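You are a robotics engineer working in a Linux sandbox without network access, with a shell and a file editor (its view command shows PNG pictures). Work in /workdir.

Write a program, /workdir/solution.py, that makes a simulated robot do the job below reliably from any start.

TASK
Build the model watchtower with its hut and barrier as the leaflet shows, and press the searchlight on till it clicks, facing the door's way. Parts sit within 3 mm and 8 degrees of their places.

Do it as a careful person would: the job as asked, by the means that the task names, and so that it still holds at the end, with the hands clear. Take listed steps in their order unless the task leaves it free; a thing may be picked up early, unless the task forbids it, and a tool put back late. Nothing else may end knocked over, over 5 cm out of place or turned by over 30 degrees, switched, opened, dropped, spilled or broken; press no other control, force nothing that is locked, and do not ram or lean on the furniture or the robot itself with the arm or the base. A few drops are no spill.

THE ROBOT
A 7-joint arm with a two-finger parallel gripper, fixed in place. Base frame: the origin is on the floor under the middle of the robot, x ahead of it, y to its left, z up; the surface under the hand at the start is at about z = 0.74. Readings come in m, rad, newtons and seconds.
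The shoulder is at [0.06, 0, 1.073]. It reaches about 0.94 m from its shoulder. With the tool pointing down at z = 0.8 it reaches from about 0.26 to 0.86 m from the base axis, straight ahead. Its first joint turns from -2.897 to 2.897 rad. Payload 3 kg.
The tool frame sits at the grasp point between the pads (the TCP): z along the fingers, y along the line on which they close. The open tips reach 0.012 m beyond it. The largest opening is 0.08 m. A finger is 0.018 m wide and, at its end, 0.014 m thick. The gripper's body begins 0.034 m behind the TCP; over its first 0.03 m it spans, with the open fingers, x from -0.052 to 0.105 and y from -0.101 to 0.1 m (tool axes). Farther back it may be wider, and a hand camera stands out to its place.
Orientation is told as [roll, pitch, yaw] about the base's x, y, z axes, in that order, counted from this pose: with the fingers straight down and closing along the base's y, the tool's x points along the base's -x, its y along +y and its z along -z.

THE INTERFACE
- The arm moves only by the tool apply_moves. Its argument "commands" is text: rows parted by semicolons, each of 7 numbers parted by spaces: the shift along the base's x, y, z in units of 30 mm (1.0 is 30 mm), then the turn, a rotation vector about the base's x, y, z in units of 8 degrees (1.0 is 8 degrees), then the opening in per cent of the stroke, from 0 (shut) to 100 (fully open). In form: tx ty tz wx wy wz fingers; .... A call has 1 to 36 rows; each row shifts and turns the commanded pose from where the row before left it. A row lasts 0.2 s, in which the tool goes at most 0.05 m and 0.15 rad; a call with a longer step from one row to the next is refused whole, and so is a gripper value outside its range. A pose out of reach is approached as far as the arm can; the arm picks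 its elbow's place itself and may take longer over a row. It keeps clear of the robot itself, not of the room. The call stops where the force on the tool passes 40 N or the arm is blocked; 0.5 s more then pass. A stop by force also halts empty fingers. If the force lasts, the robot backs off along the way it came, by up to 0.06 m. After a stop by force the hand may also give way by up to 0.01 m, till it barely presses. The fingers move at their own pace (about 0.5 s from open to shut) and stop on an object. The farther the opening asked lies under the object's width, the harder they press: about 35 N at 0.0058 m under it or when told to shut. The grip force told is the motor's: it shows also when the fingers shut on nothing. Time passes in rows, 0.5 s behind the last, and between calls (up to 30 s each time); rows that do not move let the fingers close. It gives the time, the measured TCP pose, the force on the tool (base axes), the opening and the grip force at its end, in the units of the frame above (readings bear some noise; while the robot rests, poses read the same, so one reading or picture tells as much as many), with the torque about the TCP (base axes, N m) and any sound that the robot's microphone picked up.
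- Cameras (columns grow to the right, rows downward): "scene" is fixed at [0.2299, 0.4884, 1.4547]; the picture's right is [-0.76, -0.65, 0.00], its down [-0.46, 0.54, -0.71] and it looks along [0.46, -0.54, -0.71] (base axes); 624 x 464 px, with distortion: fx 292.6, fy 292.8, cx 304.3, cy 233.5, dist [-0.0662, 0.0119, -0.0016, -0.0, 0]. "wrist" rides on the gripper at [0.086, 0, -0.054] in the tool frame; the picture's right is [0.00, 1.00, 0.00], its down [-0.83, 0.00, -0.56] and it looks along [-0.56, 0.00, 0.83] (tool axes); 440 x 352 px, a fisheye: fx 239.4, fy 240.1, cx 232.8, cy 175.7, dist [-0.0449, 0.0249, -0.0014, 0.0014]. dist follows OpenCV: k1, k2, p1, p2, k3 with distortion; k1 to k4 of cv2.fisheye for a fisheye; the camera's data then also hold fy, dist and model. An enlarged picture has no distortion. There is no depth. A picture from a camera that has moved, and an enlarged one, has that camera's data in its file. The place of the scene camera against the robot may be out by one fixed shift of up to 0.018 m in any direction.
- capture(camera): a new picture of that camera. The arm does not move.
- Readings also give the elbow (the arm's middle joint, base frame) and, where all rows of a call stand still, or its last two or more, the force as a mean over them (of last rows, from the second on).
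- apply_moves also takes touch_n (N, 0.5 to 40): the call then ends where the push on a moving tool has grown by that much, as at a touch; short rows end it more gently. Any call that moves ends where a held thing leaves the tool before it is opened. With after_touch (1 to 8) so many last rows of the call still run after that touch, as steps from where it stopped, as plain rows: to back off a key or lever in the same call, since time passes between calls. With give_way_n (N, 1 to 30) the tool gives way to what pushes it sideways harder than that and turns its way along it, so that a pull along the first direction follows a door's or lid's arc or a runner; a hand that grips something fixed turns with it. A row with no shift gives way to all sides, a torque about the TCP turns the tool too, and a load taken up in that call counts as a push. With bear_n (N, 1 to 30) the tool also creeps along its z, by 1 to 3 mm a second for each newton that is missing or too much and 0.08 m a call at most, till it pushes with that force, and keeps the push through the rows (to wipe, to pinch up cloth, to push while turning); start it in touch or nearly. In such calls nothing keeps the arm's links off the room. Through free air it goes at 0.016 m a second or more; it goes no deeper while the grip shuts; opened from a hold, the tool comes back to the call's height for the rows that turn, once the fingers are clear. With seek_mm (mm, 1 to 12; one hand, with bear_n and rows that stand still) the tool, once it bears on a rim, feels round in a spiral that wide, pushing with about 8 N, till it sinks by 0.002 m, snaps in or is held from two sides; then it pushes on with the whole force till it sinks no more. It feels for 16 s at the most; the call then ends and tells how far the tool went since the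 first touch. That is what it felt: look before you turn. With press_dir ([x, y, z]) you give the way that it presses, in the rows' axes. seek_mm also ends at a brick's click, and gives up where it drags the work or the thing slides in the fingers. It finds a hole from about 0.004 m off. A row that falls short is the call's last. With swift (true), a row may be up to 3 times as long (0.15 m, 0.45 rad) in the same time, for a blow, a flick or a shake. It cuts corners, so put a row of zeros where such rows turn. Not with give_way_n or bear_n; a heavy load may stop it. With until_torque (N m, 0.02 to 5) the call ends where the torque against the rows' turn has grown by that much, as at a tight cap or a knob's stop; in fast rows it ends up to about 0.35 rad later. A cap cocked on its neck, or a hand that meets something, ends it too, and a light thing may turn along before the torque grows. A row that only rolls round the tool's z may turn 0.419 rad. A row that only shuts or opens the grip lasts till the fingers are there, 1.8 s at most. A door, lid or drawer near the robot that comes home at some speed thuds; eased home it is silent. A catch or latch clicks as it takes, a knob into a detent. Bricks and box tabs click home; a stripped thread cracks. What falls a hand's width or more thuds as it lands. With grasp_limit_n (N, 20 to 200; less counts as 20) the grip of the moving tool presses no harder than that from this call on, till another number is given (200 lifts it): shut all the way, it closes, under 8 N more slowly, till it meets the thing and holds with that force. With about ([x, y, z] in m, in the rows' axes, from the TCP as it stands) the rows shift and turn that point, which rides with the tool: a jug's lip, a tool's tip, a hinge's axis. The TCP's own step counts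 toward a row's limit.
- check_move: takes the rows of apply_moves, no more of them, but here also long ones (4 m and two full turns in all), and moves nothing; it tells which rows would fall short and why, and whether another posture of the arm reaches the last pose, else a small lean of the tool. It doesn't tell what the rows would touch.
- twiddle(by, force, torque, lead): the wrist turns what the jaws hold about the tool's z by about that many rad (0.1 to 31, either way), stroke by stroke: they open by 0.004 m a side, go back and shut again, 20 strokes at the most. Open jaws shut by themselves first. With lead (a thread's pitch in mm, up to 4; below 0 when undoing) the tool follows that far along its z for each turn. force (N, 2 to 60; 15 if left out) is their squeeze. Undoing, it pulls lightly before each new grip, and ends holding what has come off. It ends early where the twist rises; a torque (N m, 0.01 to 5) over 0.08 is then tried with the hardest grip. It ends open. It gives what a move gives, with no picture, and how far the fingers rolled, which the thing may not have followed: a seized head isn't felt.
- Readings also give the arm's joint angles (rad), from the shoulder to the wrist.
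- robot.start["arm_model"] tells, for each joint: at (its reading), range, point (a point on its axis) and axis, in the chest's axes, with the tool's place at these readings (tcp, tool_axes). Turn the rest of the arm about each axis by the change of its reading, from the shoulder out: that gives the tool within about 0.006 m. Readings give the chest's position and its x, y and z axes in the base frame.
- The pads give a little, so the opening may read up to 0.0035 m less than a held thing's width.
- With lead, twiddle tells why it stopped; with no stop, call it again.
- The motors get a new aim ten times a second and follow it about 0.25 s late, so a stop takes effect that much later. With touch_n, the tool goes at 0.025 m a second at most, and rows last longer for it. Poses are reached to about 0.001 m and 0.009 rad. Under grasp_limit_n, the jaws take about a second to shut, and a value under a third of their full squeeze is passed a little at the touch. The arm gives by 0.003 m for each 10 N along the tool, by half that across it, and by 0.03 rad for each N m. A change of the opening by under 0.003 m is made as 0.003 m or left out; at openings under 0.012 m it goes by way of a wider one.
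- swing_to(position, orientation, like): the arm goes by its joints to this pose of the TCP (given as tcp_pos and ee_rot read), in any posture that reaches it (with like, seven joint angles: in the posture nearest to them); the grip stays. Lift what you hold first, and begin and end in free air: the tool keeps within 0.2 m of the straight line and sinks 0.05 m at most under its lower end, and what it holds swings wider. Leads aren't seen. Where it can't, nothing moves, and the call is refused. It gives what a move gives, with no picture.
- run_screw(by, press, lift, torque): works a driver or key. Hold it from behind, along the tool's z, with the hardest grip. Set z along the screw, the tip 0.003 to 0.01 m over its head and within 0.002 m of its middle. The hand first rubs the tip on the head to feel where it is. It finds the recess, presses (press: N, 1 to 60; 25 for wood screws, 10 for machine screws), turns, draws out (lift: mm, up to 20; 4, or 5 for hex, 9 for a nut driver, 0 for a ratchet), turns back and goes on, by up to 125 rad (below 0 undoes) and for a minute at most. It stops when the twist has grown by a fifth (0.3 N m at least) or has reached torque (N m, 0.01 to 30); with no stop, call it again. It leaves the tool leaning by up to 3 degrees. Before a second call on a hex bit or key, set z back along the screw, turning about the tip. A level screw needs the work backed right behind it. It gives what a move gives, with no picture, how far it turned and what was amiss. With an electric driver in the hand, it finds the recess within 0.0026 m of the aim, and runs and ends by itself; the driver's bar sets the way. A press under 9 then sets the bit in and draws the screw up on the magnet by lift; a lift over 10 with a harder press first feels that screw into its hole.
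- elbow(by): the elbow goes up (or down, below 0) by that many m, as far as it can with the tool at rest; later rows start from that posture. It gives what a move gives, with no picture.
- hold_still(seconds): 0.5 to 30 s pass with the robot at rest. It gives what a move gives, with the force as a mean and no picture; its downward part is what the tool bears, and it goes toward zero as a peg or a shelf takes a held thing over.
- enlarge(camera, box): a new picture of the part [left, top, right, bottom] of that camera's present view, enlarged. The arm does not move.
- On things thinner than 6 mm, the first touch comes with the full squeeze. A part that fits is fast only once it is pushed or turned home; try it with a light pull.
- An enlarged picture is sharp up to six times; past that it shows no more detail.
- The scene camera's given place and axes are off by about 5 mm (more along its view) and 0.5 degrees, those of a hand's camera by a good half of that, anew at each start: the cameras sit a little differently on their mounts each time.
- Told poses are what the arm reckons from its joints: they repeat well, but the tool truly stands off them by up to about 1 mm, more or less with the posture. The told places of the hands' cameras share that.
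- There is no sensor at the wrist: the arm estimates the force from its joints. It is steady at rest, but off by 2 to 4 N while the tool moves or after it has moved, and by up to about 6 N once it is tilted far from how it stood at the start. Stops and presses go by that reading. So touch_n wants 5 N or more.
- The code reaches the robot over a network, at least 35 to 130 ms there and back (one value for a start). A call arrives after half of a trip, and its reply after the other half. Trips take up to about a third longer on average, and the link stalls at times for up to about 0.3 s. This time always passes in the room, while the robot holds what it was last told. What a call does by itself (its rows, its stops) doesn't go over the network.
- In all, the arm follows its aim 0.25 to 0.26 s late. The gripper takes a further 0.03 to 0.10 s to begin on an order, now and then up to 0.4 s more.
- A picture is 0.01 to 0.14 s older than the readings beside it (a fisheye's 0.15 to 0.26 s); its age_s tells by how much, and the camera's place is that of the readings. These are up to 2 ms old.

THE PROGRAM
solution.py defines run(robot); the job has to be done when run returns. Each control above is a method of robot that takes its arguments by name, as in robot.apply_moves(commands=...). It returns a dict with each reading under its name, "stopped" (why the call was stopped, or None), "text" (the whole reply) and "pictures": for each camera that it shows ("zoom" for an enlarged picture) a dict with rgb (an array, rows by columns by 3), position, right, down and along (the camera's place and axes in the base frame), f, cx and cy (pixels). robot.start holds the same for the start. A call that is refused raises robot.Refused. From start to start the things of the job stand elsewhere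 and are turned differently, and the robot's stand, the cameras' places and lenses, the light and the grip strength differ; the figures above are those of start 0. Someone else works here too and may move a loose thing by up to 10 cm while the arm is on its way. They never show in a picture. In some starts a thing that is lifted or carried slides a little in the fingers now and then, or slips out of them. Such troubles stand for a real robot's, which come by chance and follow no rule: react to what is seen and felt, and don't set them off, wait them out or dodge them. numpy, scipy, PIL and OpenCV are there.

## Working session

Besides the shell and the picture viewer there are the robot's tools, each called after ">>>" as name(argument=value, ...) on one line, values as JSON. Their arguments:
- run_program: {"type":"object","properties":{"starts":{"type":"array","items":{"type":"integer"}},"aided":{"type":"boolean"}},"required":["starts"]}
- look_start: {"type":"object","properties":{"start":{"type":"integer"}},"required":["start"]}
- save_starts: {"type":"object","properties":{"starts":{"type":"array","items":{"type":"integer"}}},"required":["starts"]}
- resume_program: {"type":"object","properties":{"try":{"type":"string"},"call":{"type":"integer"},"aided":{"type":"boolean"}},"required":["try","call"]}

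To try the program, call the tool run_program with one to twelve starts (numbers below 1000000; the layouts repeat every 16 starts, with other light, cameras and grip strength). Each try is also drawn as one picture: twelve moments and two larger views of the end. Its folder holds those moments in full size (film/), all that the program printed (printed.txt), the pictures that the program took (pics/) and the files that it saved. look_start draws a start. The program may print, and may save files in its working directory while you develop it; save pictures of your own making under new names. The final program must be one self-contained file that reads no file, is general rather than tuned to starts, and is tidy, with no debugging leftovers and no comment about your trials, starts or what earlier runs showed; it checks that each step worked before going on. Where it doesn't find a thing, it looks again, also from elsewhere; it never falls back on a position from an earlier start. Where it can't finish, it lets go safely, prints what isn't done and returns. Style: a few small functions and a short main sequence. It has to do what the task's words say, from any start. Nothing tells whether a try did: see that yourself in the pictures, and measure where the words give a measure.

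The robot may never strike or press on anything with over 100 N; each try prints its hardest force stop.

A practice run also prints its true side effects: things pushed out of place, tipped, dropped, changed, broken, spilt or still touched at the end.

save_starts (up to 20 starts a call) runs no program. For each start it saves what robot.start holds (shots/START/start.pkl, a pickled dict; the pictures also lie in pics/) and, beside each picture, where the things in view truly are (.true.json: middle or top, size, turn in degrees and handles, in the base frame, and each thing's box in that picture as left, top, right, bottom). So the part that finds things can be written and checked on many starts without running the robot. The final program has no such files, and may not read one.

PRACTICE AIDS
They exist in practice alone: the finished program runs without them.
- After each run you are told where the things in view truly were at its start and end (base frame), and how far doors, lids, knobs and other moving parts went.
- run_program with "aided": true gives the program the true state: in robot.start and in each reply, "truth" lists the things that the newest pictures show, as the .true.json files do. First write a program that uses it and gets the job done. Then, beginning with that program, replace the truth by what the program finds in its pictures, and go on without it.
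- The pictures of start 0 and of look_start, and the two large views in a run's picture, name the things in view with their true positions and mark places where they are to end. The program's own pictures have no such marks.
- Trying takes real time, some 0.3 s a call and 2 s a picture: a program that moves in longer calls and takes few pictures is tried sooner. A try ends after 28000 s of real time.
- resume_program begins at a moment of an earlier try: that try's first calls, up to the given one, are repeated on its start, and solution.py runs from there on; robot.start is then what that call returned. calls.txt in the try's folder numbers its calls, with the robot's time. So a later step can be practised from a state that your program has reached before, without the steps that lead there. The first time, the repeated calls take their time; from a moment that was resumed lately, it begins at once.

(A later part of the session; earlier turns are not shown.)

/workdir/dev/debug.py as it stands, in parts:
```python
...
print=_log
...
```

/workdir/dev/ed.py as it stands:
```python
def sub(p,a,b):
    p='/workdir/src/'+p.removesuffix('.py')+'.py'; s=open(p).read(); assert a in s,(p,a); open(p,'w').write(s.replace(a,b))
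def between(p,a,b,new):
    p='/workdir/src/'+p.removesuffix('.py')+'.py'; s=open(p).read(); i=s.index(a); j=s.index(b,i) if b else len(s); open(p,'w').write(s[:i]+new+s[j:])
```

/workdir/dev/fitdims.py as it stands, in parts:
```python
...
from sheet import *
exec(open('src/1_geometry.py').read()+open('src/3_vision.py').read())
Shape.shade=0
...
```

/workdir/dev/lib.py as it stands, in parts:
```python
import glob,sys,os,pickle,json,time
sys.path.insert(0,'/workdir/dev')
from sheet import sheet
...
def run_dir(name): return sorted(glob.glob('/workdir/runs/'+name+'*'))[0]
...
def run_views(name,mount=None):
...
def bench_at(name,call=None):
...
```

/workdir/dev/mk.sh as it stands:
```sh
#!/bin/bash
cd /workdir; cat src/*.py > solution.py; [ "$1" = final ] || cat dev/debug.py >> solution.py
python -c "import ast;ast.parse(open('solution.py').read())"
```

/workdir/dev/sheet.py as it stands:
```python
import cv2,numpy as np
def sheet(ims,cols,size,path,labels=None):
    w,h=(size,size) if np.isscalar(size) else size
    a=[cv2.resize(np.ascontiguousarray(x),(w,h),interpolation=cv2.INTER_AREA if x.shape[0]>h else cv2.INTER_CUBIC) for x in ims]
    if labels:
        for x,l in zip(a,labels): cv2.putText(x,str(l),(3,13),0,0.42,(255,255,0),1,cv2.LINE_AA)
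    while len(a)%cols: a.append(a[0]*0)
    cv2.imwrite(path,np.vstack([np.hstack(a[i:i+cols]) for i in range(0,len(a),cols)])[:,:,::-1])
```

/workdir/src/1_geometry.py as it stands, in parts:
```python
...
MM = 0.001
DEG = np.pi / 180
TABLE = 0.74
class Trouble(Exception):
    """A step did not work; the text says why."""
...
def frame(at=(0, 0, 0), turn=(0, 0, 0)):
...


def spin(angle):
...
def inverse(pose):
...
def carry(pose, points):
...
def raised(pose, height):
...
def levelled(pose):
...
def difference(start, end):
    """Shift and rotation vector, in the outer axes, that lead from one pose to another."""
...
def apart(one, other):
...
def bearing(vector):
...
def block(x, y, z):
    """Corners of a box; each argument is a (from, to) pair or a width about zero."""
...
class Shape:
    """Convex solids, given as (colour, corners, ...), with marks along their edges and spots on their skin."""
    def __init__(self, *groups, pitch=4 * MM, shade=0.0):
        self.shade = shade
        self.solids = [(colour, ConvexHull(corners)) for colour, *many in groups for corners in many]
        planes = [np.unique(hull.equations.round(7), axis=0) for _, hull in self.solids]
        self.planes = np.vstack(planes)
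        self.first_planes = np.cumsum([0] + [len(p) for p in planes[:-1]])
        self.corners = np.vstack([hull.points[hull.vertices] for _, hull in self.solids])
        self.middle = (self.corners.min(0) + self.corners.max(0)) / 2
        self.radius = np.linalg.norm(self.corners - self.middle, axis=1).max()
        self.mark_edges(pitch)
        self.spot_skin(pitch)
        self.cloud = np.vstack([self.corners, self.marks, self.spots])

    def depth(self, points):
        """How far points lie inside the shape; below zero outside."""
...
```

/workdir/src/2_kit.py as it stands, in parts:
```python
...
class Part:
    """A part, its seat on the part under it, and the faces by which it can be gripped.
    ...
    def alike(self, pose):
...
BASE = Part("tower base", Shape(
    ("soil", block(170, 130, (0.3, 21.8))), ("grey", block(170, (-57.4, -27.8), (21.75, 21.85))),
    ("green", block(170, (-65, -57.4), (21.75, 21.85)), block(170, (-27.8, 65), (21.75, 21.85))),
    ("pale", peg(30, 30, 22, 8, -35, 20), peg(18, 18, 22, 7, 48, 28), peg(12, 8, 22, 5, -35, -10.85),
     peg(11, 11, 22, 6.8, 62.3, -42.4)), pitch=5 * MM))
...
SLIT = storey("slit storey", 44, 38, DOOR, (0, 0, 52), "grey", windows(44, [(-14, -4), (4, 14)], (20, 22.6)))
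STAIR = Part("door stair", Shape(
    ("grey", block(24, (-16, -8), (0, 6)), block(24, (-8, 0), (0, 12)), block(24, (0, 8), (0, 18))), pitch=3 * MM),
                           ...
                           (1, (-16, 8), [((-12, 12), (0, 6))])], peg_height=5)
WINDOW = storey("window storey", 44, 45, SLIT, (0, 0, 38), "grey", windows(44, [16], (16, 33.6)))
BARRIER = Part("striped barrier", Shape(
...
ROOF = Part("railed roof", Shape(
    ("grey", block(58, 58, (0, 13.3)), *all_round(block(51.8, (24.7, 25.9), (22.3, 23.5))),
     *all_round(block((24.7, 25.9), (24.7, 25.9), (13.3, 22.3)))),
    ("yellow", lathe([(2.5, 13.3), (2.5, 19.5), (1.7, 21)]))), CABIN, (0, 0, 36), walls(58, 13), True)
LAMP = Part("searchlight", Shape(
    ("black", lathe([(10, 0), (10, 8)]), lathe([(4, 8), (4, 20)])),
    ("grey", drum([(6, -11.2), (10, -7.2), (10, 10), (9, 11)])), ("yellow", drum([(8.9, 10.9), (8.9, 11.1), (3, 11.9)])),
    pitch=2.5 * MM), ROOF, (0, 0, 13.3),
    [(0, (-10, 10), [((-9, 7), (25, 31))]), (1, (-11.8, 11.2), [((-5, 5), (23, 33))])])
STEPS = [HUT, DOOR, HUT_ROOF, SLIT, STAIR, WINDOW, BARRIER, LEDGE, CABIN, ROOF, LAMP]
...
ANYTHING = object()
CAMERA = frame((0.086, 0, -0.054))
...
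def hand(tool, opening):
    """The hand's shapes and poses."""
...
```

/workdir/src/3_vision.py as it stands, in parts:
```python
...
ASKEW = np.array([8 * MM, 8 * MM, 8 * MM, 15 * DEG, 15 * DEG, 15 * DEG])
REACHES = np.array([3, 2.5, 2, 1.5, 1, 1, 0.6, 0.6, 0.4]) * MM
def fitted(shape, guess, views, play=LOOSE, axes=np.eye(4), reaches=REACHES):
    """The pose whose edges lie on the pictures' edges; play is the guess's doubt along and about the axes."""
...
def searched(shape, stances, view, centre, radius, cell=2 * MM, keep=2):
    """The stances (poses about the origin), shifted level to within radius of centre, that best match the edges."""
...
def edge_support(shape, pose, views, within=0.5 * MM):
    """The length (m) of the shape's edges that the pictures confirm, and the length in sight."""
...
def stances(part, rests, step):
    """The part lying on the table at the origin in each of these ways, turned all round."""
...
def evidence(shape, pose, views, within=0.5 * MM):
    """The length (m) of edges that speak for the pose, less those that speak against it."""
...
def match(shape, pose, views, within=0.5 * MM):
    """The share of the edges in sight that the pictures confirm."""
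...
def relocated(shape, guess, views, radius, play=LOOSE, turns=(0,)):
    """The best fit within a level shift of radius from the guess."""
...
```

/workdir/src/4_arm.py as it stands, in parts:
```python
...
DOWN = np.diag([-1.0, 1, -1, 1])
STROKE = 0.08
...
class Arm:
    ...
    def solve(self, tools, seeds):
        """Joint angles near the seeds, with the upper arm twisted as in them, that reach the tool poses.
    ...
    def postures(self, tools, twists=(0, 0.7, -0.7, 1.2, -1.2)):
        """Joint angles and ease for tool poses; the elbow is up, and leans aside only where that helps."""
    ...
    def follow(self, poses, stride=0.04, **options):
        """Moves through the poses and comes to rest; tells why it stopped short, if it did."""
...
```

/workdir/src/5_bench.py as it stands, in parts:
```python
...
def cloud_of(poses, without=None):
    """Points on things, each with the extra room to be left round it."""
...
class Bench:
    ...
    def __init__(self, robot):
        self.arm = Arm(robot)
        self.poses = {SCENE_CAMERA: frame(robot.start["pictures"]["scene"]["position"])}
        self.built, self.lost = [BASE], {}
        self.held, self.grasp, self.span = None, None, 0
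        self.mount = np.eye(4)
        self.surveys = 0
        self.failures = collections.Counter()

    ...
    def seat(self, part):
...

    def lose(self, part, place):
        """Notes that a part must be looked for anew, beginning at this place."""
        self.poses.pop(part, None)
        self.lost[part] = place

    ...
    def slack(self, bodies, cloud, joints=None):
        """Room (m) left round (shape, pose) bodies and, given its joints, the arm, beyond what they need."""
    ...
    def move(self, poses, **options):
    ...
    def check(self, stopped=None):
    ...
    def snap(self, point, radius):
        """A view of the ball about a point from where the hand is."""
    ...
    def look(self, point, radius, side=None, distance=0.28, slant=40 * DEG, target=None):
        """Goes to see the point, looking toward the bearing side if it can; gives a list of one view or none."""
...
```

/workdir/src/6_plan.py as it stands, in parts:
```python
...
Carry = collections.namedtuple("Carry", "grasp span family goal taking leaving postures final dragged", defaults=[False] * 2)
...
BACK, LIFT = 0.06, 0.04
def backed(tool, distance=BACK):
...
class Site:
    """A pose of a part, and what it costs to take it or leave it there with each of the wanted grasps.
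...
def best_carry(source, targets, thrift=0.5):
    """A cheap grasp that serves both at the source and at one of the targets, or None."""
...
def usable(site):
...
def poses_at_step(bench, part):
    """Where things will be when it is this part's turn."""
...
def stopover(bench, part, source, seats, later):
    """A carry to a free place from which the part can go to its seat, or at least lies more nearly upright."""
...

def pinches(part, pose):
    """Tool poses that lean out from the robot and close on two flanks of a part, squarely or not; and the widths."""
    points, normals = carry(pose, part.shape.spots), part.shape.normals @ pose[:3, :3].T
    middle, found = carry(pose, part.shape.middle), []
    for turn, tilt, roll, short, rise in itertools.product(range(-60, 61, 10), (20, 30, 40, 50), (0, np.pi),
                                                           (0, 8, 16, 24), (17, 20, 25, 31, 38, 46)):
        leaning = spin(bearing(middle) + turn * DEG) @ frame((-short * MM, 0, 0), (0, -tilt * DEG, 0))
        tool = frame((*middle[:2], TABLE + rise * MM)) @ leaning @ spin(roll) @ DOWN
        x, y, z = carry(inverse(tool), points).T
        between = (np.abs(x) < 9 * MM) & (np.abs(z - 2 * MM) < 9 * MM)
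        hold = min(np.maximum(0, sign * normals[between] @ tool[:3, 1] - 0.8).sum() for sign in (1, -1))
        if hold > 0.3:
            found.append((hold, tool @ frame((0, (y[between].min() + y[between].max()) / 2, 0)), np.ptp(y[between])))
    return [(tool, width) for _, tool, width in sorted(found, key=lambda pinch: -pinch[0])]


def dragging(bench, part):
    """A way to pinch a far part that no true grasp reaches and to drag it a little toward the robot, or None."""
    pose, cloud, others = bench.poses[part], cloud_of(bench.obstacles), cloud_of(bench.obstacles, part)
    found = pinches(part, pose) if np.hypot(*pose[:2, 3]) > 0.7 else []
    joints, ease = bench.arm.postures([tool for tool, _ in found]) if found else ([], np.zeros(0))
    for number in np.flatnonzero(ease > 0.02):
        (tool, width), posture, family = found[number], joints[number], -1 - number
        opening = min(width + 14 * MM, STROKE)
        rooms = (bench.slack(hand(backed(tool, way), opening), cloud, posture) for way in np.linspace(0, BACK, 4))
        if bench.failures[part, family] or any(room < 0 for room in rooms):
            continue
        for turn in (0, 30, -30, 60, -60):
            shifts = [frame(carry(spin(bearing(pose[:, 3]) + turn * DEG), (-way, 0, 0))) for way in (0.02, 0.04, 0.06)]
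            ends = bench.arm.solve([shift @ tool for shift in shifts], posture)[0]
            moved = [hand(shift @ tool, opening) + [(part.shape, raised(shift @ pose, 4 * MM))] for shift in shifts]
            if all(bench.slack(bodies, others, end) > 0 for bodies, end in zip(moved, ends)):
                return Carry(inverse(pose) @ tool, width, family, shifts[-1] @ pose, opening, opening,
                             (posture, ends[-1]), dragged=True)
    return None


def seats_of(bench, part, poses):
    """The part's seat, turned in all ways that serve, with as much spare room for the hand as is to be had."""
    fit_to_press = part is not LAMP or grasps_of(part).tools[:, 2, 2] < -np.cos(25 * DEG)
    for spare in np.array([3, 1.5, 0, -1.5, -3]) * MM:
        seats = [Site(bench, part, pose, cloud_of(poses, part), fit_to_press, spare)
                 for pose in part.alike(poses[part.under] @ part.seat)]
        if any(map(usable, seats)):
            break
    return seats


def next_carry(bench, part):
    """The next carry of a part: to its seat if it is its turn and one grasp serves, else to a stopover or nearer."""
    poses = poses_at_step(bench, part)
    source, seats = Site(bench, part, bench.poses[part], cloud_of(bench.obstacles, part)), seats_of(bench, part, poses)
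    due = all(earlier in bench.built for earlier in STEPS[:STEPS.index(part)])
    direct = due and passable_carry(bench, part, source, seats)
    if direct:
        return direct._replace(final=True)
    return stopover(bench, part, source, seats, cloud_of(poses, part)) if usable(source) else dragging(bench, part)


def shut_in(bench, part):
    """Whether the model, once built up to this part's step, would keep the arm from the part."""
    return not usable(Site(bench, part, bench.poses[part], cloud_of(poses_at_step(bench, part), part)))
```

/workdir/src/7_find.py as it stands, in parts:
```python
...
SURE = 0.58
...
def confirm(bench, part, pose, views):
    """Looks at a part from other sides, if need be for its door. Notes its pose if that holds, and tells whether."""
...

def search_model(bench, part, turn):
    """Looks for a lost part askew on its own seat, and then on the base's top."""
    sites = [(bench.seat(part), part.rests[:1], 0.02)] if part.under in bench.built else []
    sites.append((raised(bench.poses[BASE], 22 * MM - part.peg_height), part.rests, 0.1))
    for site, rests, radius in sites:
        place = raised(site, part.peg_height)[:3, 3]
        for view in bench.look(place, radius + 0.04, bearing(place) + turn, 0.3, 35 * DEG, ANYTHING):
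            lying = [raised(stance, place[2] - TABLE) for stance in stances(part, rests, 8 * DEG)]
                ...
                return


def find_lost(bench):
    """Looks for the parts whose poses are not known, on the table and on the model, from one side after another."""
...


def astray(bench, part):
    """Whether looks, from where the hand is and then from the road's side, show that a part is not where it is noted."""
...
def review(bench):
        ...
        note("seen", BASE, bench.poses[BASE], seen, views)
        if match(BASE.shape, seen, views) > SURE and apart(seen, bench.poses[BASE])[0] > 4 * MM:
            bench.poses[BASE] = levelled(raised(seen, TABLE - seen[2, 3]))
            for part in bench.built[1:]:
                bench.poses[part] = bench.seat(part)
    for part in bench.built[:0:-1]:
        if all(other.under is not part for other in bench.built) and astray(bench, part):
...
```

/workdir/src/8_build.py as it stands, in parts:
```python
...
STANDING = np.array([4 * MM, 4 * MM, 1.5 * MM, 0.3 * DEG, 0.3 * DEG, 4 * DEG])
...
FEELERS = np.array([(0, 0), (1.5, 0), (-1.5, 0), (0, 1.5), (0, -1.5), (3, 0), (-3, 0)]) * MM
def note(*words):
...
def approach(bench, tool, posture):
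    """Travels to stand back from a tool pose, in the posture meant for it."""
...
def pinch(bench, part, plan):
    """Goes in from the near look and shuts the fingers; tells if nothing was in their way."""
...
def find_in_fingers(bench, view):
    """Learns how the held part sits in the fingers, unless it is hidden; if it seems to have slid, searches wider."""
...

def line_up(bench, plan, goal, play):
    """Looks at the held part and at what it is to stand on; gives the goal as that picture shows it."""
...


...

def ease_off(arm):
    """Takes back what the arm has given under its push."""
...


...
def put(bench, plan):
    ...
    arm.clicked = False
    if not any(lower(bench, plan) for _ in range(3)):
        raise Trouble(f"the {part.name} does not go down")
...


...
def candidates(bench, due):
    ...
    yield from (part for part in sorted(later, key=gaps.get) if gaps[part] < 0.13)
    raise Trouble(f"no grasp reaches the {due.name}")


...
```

```bash
cd /workdir; cat > tmp/e.py <<'E'
import sys; sys.path.insert(0,'/workdir/dev')
from ed import *
between('2_kit','STAIR = Part(','WINDOW = ','''TREADS = [((-16, -8), (0, 6)), ((-8, 0), (0, 12)), ((0, 8), (0, 18))]
STAIR = Part("door stair", Shape(("grey", *[block(24, y, z) for y, z in TREADS]), pitch=3 * MM), BASE, (-35, -10.85, 22),
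             [(0, (-12, 12), TREADS), *[(1, (y[0], 8), [((-12, 12), (z[1] - 6, z[1]))]) for y, z in TREADS]], peg_height=5)
''')
sub('1_geometry','        self.shade = shade\n','        self.pitch, self.shade = pitch, shade\n')
between('6_plan','def pinches','def seats_of','''def pinches(part, pose, least):
    """Tool poses that lean out from the robot and close, squarely or not, on the least area of two flanks; and widths."""
    points, normals = carry(pose, part.shape.spots), part.shape.normals @ pose[:3, :3].T
    middle, found = carry(pose, part.shape.middle), []
    for turn, tilt, roll, short, rise in itertools.product(range(-60, 61, 10), (20, 30, 40, 50), (0, np.pi),
                                                           (0, 5, 10, 16, 24), (17, 20, 25, 31, 38, 46)):
        leaning = spin(bearing(middle) + turn * DEG) @ frame((-short * MM, 0, 0), (0, -tilt * DEG, 0))
        tool = frame((*middle[:2], TABLE + rise * MM)) @ leaning @ spin(roll) @ DOWN
        x, y, z = carry(inverse(tool), points).T
        between = (np.abs(x) < 9 * MM) & (np.abs(z - 2 * MM) < 9 * MM)
        squareness = (np.outer((1, -1), normals[between] @ tool[:3, 1]) - 0.8).clip(0) / 0.2
        area = squareness.sum(1).min() * part.shape.pitch ** 2
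        if area > least:
            found.append((area, tool @ frame((0, (y[between].min() + y[between].max()) / 2, 0)), np.ptp(y[between])))
    return [(tool, width) for _, tool, width in sorted(found, key=lambda pinch: -pinch[0])]


def dragging(bench, part, poses):
    """A way to pinch a far part that no true grasp reaches and to drag it a little toward the robot, or None."""
    pose, cloud, others = poses[part], cloud_of(poses), cloud_of(poses, part)
    found = pinches(part, pose, 50 * MM ** 2 / (1 + bench.impasses[part])) if np.hypot(*pose[:2, 3]) > 0.7 else []
    joints, ease = bench.arm.postures([tool for tool, _ in found]) if found else ([], np.zeros(0))
    for number in np.flatnonzero(ease > 0.02):
        (tool, width), posture, family = found[number], joints[number], -1 - number
        opening = min(width + 14 * MM, STROKE)
        rooms = (bench.slack(hand(backed(tool, way), opening), cloud, posture) for way in np.linspace(0, BACK, 4))
        if bench.failures[part, family] or any(room < 0 for room in rooms):
            continue
        for turn in (0, 30, -30, 60, -60):
            shifts = [frame(carry(spin(bearing(pose[:, 3]) + turn * DEG), (-way, 0, 0))) for way in (0.02, 0.04, 0.06)]
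            ends = bench.arm.solve([shift @ tool for shift in shifts], posture)[0]
            moved = [hand(shift @ tool, opening) + [(part.shape, raised(shift @ pose, 4 * MM))] for shift in shifts]
            if all(bench.slack(bodies, others, end) > 0 for bodies, end in zip(moved, ends)):
                return Carry(inverse(pose) @ tool, width, family, shifts[-1] @ pose, opening, opening,
                             (posture, ends[-1]), dragged=True)
    return None


''')
sub('6_plan','''    return stopover(bench, part, source, seats, cloud_of(poses, part)) if usable(source) else dragging(bench, part)
''','''    if usable(source):
        return stopover(bench, part, source, seats, cloud_of(poses, part))
    return dragging(bench, part, bench.obstacles)
''')
sub('6_plan','''    return not usable(Site(bench, part, bench.poses[part], cloud_of(poses_at_step(bench, part), part)))''',
'''    poses = poses_at_step(bench, part)
    return not usable(Site(bench, part, poses[part], cloud_of(poses, part))) and not dragging(bench, part, poses)''')
sub('5_bench','self.failures = collections.Counter()','self.failures, self.impasses = collections.Counter(), collections.Counter()')
sub('8_build','''    raise Trouble(f"no grasp reaches the {due.name}")''','''    bench.impasses[due] += 1
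    raise Trouble(f"no grasp reaches the {due.name}")''')
E
python tmp/e.py; cat > tmp/a1.py <<'E'
import sys; sys.path.insert(0,'/workdir/dev')
from lib import *
b=bench_at('024_start111',119); b.surveys=1
poses=poses_at_step(b,STAIR); t=time.time()
s=Site(b,STAIR,poses[STAIR],cloud_of(poses,STAIR)); c=best_carry(s,[s]); print(len(s.tools),c and (c.grasp,c.span,c.taking,c.postures),time.time()-t)
c=dragging(b,STAIR,poses); print(c and (c.grasp[:3]*[1,1,1,1000],c.span,c.postures),time.time()-t)
print(dragging(b,STAIR,b.obstacles))
print([(p.name,shut_in(b,p)) for p in STEPS],time.time()-t)
E
time OMP_NUM_THREADS=1 python tmp/a1.py; grep -h -A3 DRAG runs/0{19,20,21}*/log.txt runs/024*/log.txt | cut -c1-170
```

```text
55539 None 1.7468276023864746
(array([[-0.76,  0.09, -0.64,  0.04],
       [ 0.07,  1.  ,  0.06, -3.6 ],
       [ 0.64,  0.  , -0.77, 16.99]]), np.float64(0.024991733954423057), (array([ 0.75,  1.43,  0.  ,  0.75, -0.7 ,  0.39, -2.17]), array([ 0.72,  1.15,  0.  ,  1.22, -1.16,  0.25, -1.71]))) 2.1767547130584717
None
[('sentry hut', False), ('door storey', False), ('pointed roof', False), ('slit storey', False), ('door stair', False), ('window storey', False), ('striped barrier', False), ('tower ledge', False), ('lookout cabin', False), ('railed roof', False), ('searchlight', False)] 11.072910070419312
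190 336s plan door stair DRAG grasp [ 3.3  1.4 24. ] z[-0.4  0.3 -0.9] x[-0.7  0.5  0.5] span19 open33/33 goal[670.9 589.7 740. ] up1.0 j3 -0.0/-0.0 cpu82
196 350s take door stair [-0.3 -0.2 -0. ] [-0.   0.   0.3] m0.94/0.20 [722.3 567.7 749. ] T[723 569 749] y-100 t0
199 355s grip -12.4 23.1 [-1.7, 0.8, 4.3]
213 380s plan door stair DRAG grasp [-0.  -3.1 19. ] z[-0.5 -0.  -0.9] x[-0.9 -0.   0.5] span23 open37/37 goal[619. 614. 740.] up1.0 j3 -0.0/-0.0 cpu88
218 388s take door stair [-0.9 -0.  -0. ] [-0. -0. -0.] m0.91/0.23 [672.  597.4 749. ] T[673 598 749] y-132 t0
221 394s grip -0.3 33.0 [-2.3, 1.2, 0.8]
235 419s plan sentry hut FINAL grasp [ 0.   0.  30.8] z[ 0.  0. -1.] x[-1.  0.  0.] span34 open50/50 goal[492.  484.8 762. ] up1.0 j3 -0.0/-0.0 cpu95
--
123 222s plan slit storey DRAG grasp [-1.2 16.9 45.9] z[ 0.2 -0.6 -0.8] x[-0.3  0.7 -0.6] span47 open61/61 goal[756.4 446.5 740.1] up1.0 j3 -0.4/-0.4 cpu58
128 236s take slit storey [-0.9 -1.7 -0.4] [-0.  -0.1  0.1] m0.85/0.42 [783.1 498.  762.7] T[783 498 763] y-30 t0
131 241s grip -3.9 31.8 [-0.6, -0.1, 1.5]
144 262s plan sentry hut FINAL grasp [ 0.   0.  30.8] z[ 0.  0. -1.] x[-0. -1.  0.] span34 open50/50 goal[690.3 277.8 762. ] up1.0 j3 0.0/0.0 cpu68
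--
205 366s plan searchlight DRAG grasp [ 8.9 -0.1 18.9] z[-0.9  0.4  0.2] x[-0.5 -0.8 -0.4] span42 open56/56 goal[741.2 447.3 750.1] up0.0 j3 -0.0/-0.0 cpu100
212 379s take searchlight [-0.4  0.4  0.1] [-0.3  0.4  0.2] m0.89/0.29 [790.4 462.7 750.2] T[790 463 750] y51 t90
215 385s grip -1.0 37.9 [-1.0, -0.7, 0.6]
227 404s plan searchlight DRAG grasp [ 8.5  0.2 19. ] z[-0.9  0.4 -0. ] x[0.4 0.9 0. ] span38 open52/52 goal[689.9 415.9 750.2] up0.0 j3 0.8/0.9 cpu106
232 412s take searchlight [0.  0.2 0. ] [-0.   0.4  1.1] m0.75/0.24 [730.9 462.9 750.5] T[730 464 750] y50 t90
235 417s grip -1.1 38.0 [-1.0, -1.1, -0.5]
248 439s plan sentry hut FINAL grasp [ 0.   0.  30.8] z[ 0.  0. -1.] x[-0. -1.  0.] span34 open50/50 goal[528.7 496.4 762. ] up1.0 j3 -0.0/-0.0 cpu111
--
141 256s plan door stair DRAG grasp [ 0.9  4.1 19. ] z[-0.2 -0.7 -0.6] x[-0.2 -0.6  0.8] span27 open41/41 goal[719.5 480.6 740. ] up1.0 j3 -0.0/-0.0 cpu63
147 268s take door stair [-2. -0.  0.] [ 0. -0. -0.] m0.03/0.21 [742.  539.2 749. ] T[702 499 749] y178 t0
147 268s TROUBLE the door stair is not where it was
Trying anew: the door stair is not where it was.
--
185 338s plan searchlight DRAG grasp [ 8.9 -0.4 19. ] z[-0.9  0.5  0.1] x[0.5 0.8 0.3] span42 open56/56 goal[739.4 449.1 750. ] up0.0 j3 0.4/0.4 cpu85
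194 358s take searchlight [ 0.7 -0.8  0. ] [0.2 0.3 0.1] m0.77/0.24 [789.6 463.4 750.2] T[790 463 750] y51 t90
197 363s grip -0.6 30.7 [0.4, -1.8, -0.7]
211 387s plan searchlight DRAG grasp [ 8.9 -0.3 19. ] z[-0.9  0.3  0.1] x[-0.3 -0.9 -0.2] span40 open54/54 goal[686.6 418.8 750. ] up0.0 j3 0.0/0.0 cpu92
215 393s take searchlight [ 0.2 -0.2  0. ] [ 0.2 -0.   0.2] m0.89/0.30 [727.3 465.5 750.2] T[729 465 750] y50 t90
218 399s grip -2.9 31.3 [-1.5, -0.2, 0.4]
231 419s plan sentry hut FINAL grasp [ 0.   0.  30.8] z[ 0.  0. -1.] x[-1.  0.  0.] span34 open50/50 goal[526.8 497.8 762. ] up1.0 j3 0.0/0.0 cpu97
--
164 308s plan tower ledge DRAG grasp [-8.  -0.8 19. ] z[ 0.5  0.1 -0.9] x[0.9 0.2 0.5] span62 open76/76 goal[247.2 786.4 740. ] up1.0 j3 0.0/0.0 cpu79
168 318s take tower ledge [ 1.4 -1.3 -0.2] [-0.  -0.  -0.2] m0.89/0.49 [266.6 842.3 750.8] T[264 844 751] y122 t0
171 323s grip -4.1 27.1 [-1.0, -0.8, -1.4]
184 346s plan sentry hut FINAL grasp [ 0.   0.  30.8] z[-0.  -0.2 -1. ] x[-0.  -1.   0.2] span34 open50/50 goal[363.3 552.8 762. ] up1.0 j3 0.0/0.0 cpu85
--
356 446s plan sentry hut DRAG grasp [-0.1  8.  24. ] z[ 0.  -0.6 -0.8] x[ 0.  -0.8  0.6] span35 open49/49 goal[ 912.3 -121.9  740. ] up1.0 j3 0.8/0.8 cpu90
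363 466s take sentry hut [ 0.3  0.5 -0. ] [-0.  -0.   0.3] m0.06/0.39 [946.4 -71.8 764.5] T[ 953 -140  764] y106 t0
363 466s TROUBLE the sentry hut is not where it was
Trying anew: the sentry hut is not where it was.
378 487s plan sentry hut DRAG grasp [ 1.8 16.  29.9] z[-0.2 -0.7 -0.6] x[-0.2 -0.6  0.8] span37 open51/51 goal[930.6 -84.5 740. ] up1.0 j3 0.8/0.8 cpu99
383 497s take sentry hut [ 0.6 -0.6  0.2] [ 0.  -0.   0.1] m0.89/0.40 [ 953.3 -140.9  764.7] T[ 953 -140  764] y106 t0
  ~385 rows expected [-0.4  1.7  0.7  0.6 -0.7  0.2 -3.3] got [-0.5  1.7  1.   0.6 -1.1  0.2 -3.2] from [-0.7  1.4  0.7  1.1 -1.5  0.1 -2.5]
386 503s grip -2.8 35.1 [-0.1, -1.8, 1.8]
--
136 243s plan searchlight DRAG grasp [ 8.8 -0.2 18.9] z[-0.9  0.5  0.2] x[-0.5 -0.8 -0.3] span42 open56/56 goal[740.8 450.8 750.3] up-0.0 j3 0.0/0.0 cpu60
142 254s take searchlight [-1.9 -2.6 -0.2] [-0.6  0.5 -1.1] m0.79/0.30 [788.6 463.4 750. ] T[790 463 750] y51 t90
145 259s grip -0.7 33.9 [0.6, 0.9, 0.8]
157 278s plan searchlight DRAG grasp [ 9.  -0.3 18.9] z[-0.9  0.3  0. ] x[-0.3 -0.9 -0.1] span40 open54/54 goal[691.3 420.7 750. ] up0.0 j3 0.0/0.0 cpu65
161 284s take searchlight [-0.2 -0.3 -0.1] [ 0.3 -0.1 -0.5] m0.90/0.30 [731.6 467.3 750.1] T[732 466 750] y51 t90
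164 289s grip -2.1 34.2 [0.6, 0.6, 1.3]
177 310s plan sentry hut FINAL grasp [ 0.   0.  30.8] z[ 0.  0. -1.] x[-1.  0.  0.] span34 open50/50 goal[527.8 498.4 762. ] up1.0 j3 0.0/0.0 cpu70
--
119 199s plan door stair DRAG grasp [16.3 -4.9 17. ] z[-0.5  0.1 -0.9] x[ 0.8 -0.2 -0.5] span22 open36/36 goal[642.4 613.  740. ] up1.0 j3 0.0/0.0 cpu39
124 209s take door stair [-0.5 -0.4 -0. ] [ 0.  -0.   0.5] m0.81/0.23 [696.7 595.9 749. ] T[697 597 749] y-154 t0
127 215s grip -16.0 0.0 [0.0, 1.6, -0.9]
138 233s plan door stair None cpu44
--
116 189s plan pointed roof DRAG grasp [-16.3  -0.8  17. ] z[ 0.7  0.2 -0.6] x[0.6 0.2 0.8] span45 open59/59 goal[832.9 -59.6 740. ] up1.0 j3 0.0/0.0 cpu37
122 198s take pointed roof [-0.4 -0.3 -0.1] [ 0.  -0.   0.1] m0.85/0.33 [885.5 -31.7 751.4] T[885 -31 751] y-167 t0
125 204s grip -4.1 39.4 [2.1, 0.7, 1.7]
138 225s plan sentry hut FINAL grasp [ 0.   0.  30.8] z[-0.2  0.  -1. ] x[-1.   0.   0.2] span34 open50/50 goal[643.1 262.7 762. ] up1.0 j3 0.0/0.0 cpu45
real	0m11.535s
user	0m10.974s
sys	0m0.543s
```

```bash
cd /workdir; cat > tmp/e.py <<'E'
import sys; sys.path.insert(0,'/workdir/dev')
from ed import *
sub('6_plan','''    poses = poses_at_step(bench, part)
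    return not usable(Site(bench, part, poses[part], cloud_of(poses, part))) and not dragging(bench, part, poses)''',
'''    return not usable(Site(bench, part, bench.poses[part], cloud_of(poses_at_step(bench, part), part)))''')
sub('6_plan','''    if usable(source):
        return stopover(bench, part, source, seats, cloud_of(poses, part))
    return dragging(bench, part, bench.obstacles)
''','''    return stopover(bench, part, source, seats, cloud_of(poses, part)) if usable(source) else dragging(bench, part)
''')
sub('6_plan','def dragging(bench, part, poses):','def dragging(bench, part):')
sub('6_plan','pose, cloud, others = poses[part], cloud_of(poses), cloud_of(poses, part)','pose, cloud, others = bench.poses[part], cloud_of(bench.obstacles), cloud_of(bench.obstacles, part)')
sub('5_bench','''    def lose(self, part, place):''','''    def shift_model(self, part, seen):
        """Notes that the model has been pushed over the table, so that a part of it stands as seen."""
        base = levelled(seen) @ inverse(self.poses[part]) @ self.poses[BASE]
        self.poses[BASE] = raised(base, TABLE - base[2, 3])
        for built in self.built[1:]:
            self.poses[built] = self.seat(built)

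    def lose(self, part, place):''')
sub('7_find','''        if match(BASE.shape, seen, views) > SURE and apart(seen, bench.poses[BASE])[0] > 4 * MM:
            bench.poses[BASE] = levelled(raised(seen, TABLE - seen[2, 3]))
            for part in bench.built[1:]:
                bench.poses[part] = bench.seat(part)
''','''        if match(BASE.shape, seen, views) > SURE and apart(seen, bench.poses[BASE])[0] > 2 * MM:
            bench.shift_model(BASE, seen)
''')
between('7_find','def search_model','def find_lost','''def stands_out(bench, part, pose, view):
    """Whether a sighting on the model is neither another part's edges nor just the grain of the grass."""
    middle = carry(pose, part.shape.middle)
    if any(other.shape.depth(carry(inverse(bench.poses[other]), [middle]))[0] > 0 for other in bench.built):
        return False
    beside = [frame(view.pose[:3, :2] @ step * 2.5 * MM) @ pose for step in itertools.product((-1, 1), repeat=2)]
    return match(part.shape, pose, [view]) > np.mean([match(part.shape, off, [view]) for off in beside]) + 0.3


def search_model(bench, part, turn):
    """Looks for a lost part askew on its own seat, and then on the base's top."""
    sites = [(bench.seat(part), part.rests[:1], 0.02)] if part.under in bench.built else []
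    sites.append((raised(bench.poses[BASE], 22 * MM - part.peg_height), part.rests, 0.1))
    for site, rests, radius in sites:
        place = raised(site, part.peg_height)[:3, 3]
        for view in bench.look(place, radius + 0.04, bearing(place) + turn, 0.3, 35 * DEG, ANYTHING):
            lying = [raised(stance, place[2] - TABLE) for stance in stances(part, rests, 8 * DEG)]
            found = [fitted(part.shape, pose, [view], ASKEW, reaches=np.r_[2 * REACHES[:4], REACHES])
                     for pose in searched(part.shape, lying, view, place, radius, 3 * MM, 8)]
            found = [pose for pose in found if evidence(part.shape, pose, [view]) > 0.02 and stands_out(bench, part, pose, view)]
            if found and confirm(bench, part, max(found, key=lambda pose: evidence(part.shape, pose, [view])), [view]):
                note("seen", part, bench.poses[part], bench.poses[part], [view])
                return


''')
between('8_build','def line_up','def ease_off','''def look_down(bench, goal):
    """Looks at the held part and at what it is to stand on, and learns how it sits in the fingers."""
    part = bench.held
    middle, below = carry(bench.arm.tool @ inverse(bench.grasp), part.shape.middle), carry(goal, (0, 0, -0.01))
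    view = bench.snap((middle + below) / 2, max(part.shape.radius, 0.04) + np.linalg.norm(middle - below) / 2)
    find_in_fingers(bench, view)
    return view


def find_support(bench, support, view):
    """The pose in which a view shows a built part. If the model has been pushed a little, notes that."""
    noted = bench.poses[support]
    seen = fitted(support.shape, noted, [view], STANDING)
    if match(support.shape, seen, [view]) < 0.62:
        shifted = relocated(support.shape, noted, [view], 12 * MM, STANDING, np.array([-2, 0, 2]) * DEG)
        seen = shifted if match(support.shape, shifted, [view]) > 0.62 else seen
    note("support", support, noted, seen, [view])
    confirmed, total = edge_support(support.shape, seen, [view])
    if confirmed < (0.3 if support is ROOF else 0.55) * total - 0.03:
        raise Trouble(f"the {support.name} is not where it was")
    if apart(seen, noted)[0] > 2.5 * MM:
        bench.shift_model(support, seen)
    return seen


def goal_of(bench, plan):
    """The goal of the held part, with the model where it is now known to be."""
    seats = bench.held.alike(bench.seat(bench.held)) if plan.final else [plan.goal]
    return min(seats, key=lambda seat: apart(seat, plan.goal)[1])


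def line_up(bench, plan):
    """Takes the held part to where the camera sees it and its goal; gives the goal as the picture shows it."""
    part, goal = bench.held, goal_of(bench, plan)
    approach(bench, raised(goal, hover_of(part, plan)) @ bench.grasp, plan.postures[1])
    view = look_down(bench, goal)
    if plan.final:
        link = inverse(bench.poses[part.under]) @ goal
        goal = levelled(find_support(bench, part.under, view) @ link)
    if bench.slack(hand(goal_of(bench, plan) @ bench.grasp, plan.leaving), cloud_of(bench.poses)) < -3.5 * MM:
        raise Trouble(f"the {part.name} has slid too far in the fingers")
    return goal


def refined(bench, plan, goal):
    """The goal after another look from just above it, if that shows enough of the part below."""
    view = look_down(bench, goal)
    if not plan.final:
        return goal
    support = bench.held.under
    link = inverse(bench.poses[support]) @ goal_of(bench, plan)
    seen = fitted(support.shape, goal @ inverse(link), [view], STANDING / 3)
    note("support", support, goal @ inverse(link), seen, [view])
    return levelled(seen @ link) if edge_support(support.shape, seen, [view])[0] > 0.1 else goal


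def hover_of(part, plan):
    return (part.peg_height if plan.final else 0) + 3 * MM


def lower(bench, plan):
    """Brings the held part over its goal and sets it down, feeling for the peg; tells if it found that."""
    arm, part, hover = bench.arm, bench.held, hover_of(bench.held, plan)
    force, entered, steps = (15, 6.5 * MM, 0.7 * FEELERS) if part is LAMP and plan.final else (10, 2.8 * MM, FEELERS)
    goal = line_up(bench, plan)
    above = raised(goal, hover + 8 * MM) @ bench.grasp
    stopped = arm.follow([backed(above, 0.04), above, raised(above, -8 * MM)], stride=5 * MM, touch_n=12)
    bench.check()
    for step in [] if stopped else steps:
        goal = refined(bench, plan, goal)
        along_sight = spin(bearing(goal[:3, 3] - carry(arm.tool, CAMERA[:3, 3])))
        tool = frame(carry(along_sight, (*step, 0))) @ goal @ bench.grasp
        note("aim", part, difference(arm.tool, raised(tool, hover)))
        stopped = arm.follow([raised(tool, hover - MM), raised(tool, -10 * MM)], stride=1.5 * MM, touch_n=force)
        note("down", part, stopped, difference(tool, arm.tool), arm.state)
        bench.check()
        height = arm.tool[2, 3] - tool[2, 3]
        if height > -7 * MM and (height < entered or not plan.final):
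            return True
        bench.move([raised(arm.tool, max(hover - height, 2 * MM))])
        if not -7 * MM < height < hover - 0.5 * MM:
            break
    bench.move([raised(arm.tool, 5 * MM), backed(raised(arm.tool, 5 * MM))], stride=0.015)
    return False


''')
E
python tmp/e.py; sed -n '/^FEELERS/p' src/8_build.py; cat > tmp/a1.py <<'E'
import sys; sys.path.insert(0,'/workdir/dev')
from lib import *
import re
for run in ('024_start107','021_start106'):
    calls=[int(l.split()[0]) for l in open(run_dir(run)+'/calls.txt') if 'enlarge' in l]; V=run_views(run); m=dict(zip(calls,sorted(V)))
    for l in open(run_dir(run)+'/log.txt'):
        if re.match(r'\d+ \d+s seen (?!tower base)',l): print(run,l.strip()[:150])
E
OMP_NUM_THREADS=1 python tmp/a1.py
```

```text
FEELERS = np.array([(0, 0), (1.5, 0), (-1.5, 0), (0, 1.5), (0, -1.5), (3, 0), (-3, 0)]) * MM
024_start107 379 622s seen slit storey [0. 0. 0.] [0. 0. 0.] m0.67/0.60 [756.  219.1 796.3] T[817 220 773] y180 t135
024_start107 385 632s seen door storey [0. 0. 0.] [0. 0. 0.] m0.81/0.62 [753.4 216.5 793. ] T[752 219 792] y-90 t0
024_start107 476 790s seen slit storey [0. 0. 0.] [0. 0. 0.] m0.75/0.13 [767.7 134.8 785.1] T[817 220 773] y180 t135
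024_start107 478 792s seen door storey [0. 0. 0.] [0. 0. 0.] m0.65/0.53 [766.9 218.3 797.7] T[764 219 796] y-90 t12
024_start107 564 942s seen door storey [0. 0. 0.] [0. 0. 0.] m0.64/0.51 [766.1 218.6 795.7] T[765 219 796] y-90 t12
024_start107 570 950s seen pointed roof [0. 0. 0.] [0. 0. 0.] m0.79/0.33 [762.1 135.7 815.2] T[760 136 815] y0 t0
024_start107 676 1144s seen slit storey [0. 0. 0.] [0. 0. 0.] m0.65/0.60 [756.2 219.  796.8] T[817 220 773] y180 t135
024_start107 682 1154s seen pointed roof [0. 0. 0.] [0. 0. 0.] m0.60/0.31 [796.7 130.4 785.6] T[760 136 815] y0 t0
024_start107 688 1162s seen door storey [0. 0. 0.] [0. 0. 0.] m0.80/0.59 [753.4 218.5 792.4] T[752 219 792] y-90 t0
024_start107 690 1164s seen sentry hut [0. 0. 0.] [0. 0. 0.] m0.47/0.52 [757.2 131.1 795.4] T[760 136 786] y-90 t0
024_start107 692 1165s seen sentry hut [0. 0. 0.] [0. 0. 0.] m0.62/0.12 [748.9 219.5 788.3] T[760 136 786] y-90 t0
024_start107 723 1226s seen pointed roof [0. 0. 0.] [0. 0. 0.] m0.89/0.11 [754.7 213.6 773.7] T[760 136 815] y0 t0
024_start107 725 1227s seen sentry hut [0. 0. 0.] [0. 0. 0.] m0.40/0.42 [774.9 136.4 790.3] T[760 136 786] y-90 t0
024_start107 727 1230s seen sentry hut [0. 0. 0.] [0. 0. 0.] m0.83/0.15 [762.7 266.9 783.7] T[760 136 786] y-90 t0
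024_start107 762 1291s seen sentry hut [0. 0. 0.] [0. 0. 0.] m0.45/0.49 [759.9 139.5 793.4] T[760 136 786] y-90 t0
024_start107 764 1292s seen sentry hut [0. 0. 0.] [0. 0. 0.] m0.74/0.33 [682.2 168.3 775.6] T[760 136 786] y-90 t0
024_start107 808 1372s seen sentry hut [0. 0. 0.] [0. 0. 0.] m0.48/0.52 [756.8 132.1 794.6] T[760 136 786] y-90 t0
024_start107 810 1373s seen sentry hut [0. 0. 0.] [0. 0. 0.] m0.62/0.33 [785.4 176.7 777.4] T[760 136 786] y-90 t0
024_start107 849 1448s seen sentry hut [0. 0. 0.] [0. 0. 0.] m0.39/0.47 [754.9 141.5 795.2] T[760 136 786] y-90 t0
024_start107 851 1450s seen sentry hut [0. 0. 0.] [0. 0. 0.] m0.82/0.15 [762.4 265.5 784.2] T[760 136 786] y-90 t0
024_start107 884 1511s seen sentry hut [0. 0. 0.] [0. 0. 0.] m0.44/0.49 [758.5 139.6 793.3] T[760 136 786] y-90 t0
024_start107 886 1513s seen sentry hut [0. 0. 0.] [0. 0. 0.] m0.75/0.27 [682.5 147.4 775.7] T[760 136 786] y-90 t0
024_start107 931 1598s seen sentry hut [0. 0. 0.] [0. 0. 0.] m0.44/0.52 [758.1 133.6 794.3] T[760 136 786] y-90 t0
024_start107 933 1600s seen sentry hut [0. 0. 0.] [0. 0. 0.] m0.59/0.06 [748.7 223.5 787.2] T[760 136 786] y-90 t0
024_start107 964 1656s seen sentry hut [0. 0. 0.] [0. 0. 0.] m0.45/0.41 [775.2 133.2 791.2] T[760 136 786] y-90 t0
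024_start107 966 1657s seen sentry hut [0. 0. 0.] [0. 0. 0.] m0.68/0.17 [756.  273.4 781.3] T[760 136 786] y-90 t0
024_start107 994 1704s seen sentry hut [0. 0. 0.] [0. 0. 0.] m0.41/0.50 [758.2 132.5 797.8] T[760 136 786] y-90 t0
024_start107 996 1707s seen sentry hut [0. 0. 0.] [0. 0. 0.] m0.76/0.33 [682.9 158.1 776. ] T[760 136 786] y-90 t0
```

```bash
cd /workdir; cat > tmp/e.py <<'E'
import sys; sys.path.insert(0,'/workdir/dev')
from ed import *
between('7_find','    for part in bench.built[:0:-1]:',None,'''    gone = []
    for part in bench.built[:0:-1]:
        if all(other.under is not part or other in gone for other in bench.built) and astray(bench, part):
            gone.append(part)
    for part in reversed(gone):
        bench.built.remove(part)
        bench.lose(part, bench.middle(part))
''')
sub('8_build','''def lower(bench, plan):
    """Brings the held part over its goal and sets it down, feeling for the peg; tells if it found that."""''','''def lower(bench, plan, turn):
    """Sets the held part down, feeling for the peg in a cross that is turned so far; tells if it went down."""''')
sub('8_build','''along_sight = spin(bearing(goal[:3, 3] - carry(arm.tool, CAMERA[:3, 3])))
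        tool = frame(carry(along_sight, (*step, 0)))''','''cross = spin(bearing(goal[:3, 3] - carry(arm.tool, CAMERA[:3, 3])) + turn)
        tool = frame(carry(cross, (*step, 0)))''')
sub('8_build','lower(bench, plan) for _ in range(3)','lower(bench, plan, turn * DEG) for turn in (0, 60, 120)')
E
python tmp/e.py; rm -rf runs/018* runs/022* runs/023* runs/025* runs/026*; dev/mk.sh; df -h /workdir | tail -1
```

```text
/dev/vda        252G  2.4G   79G   3% /
```

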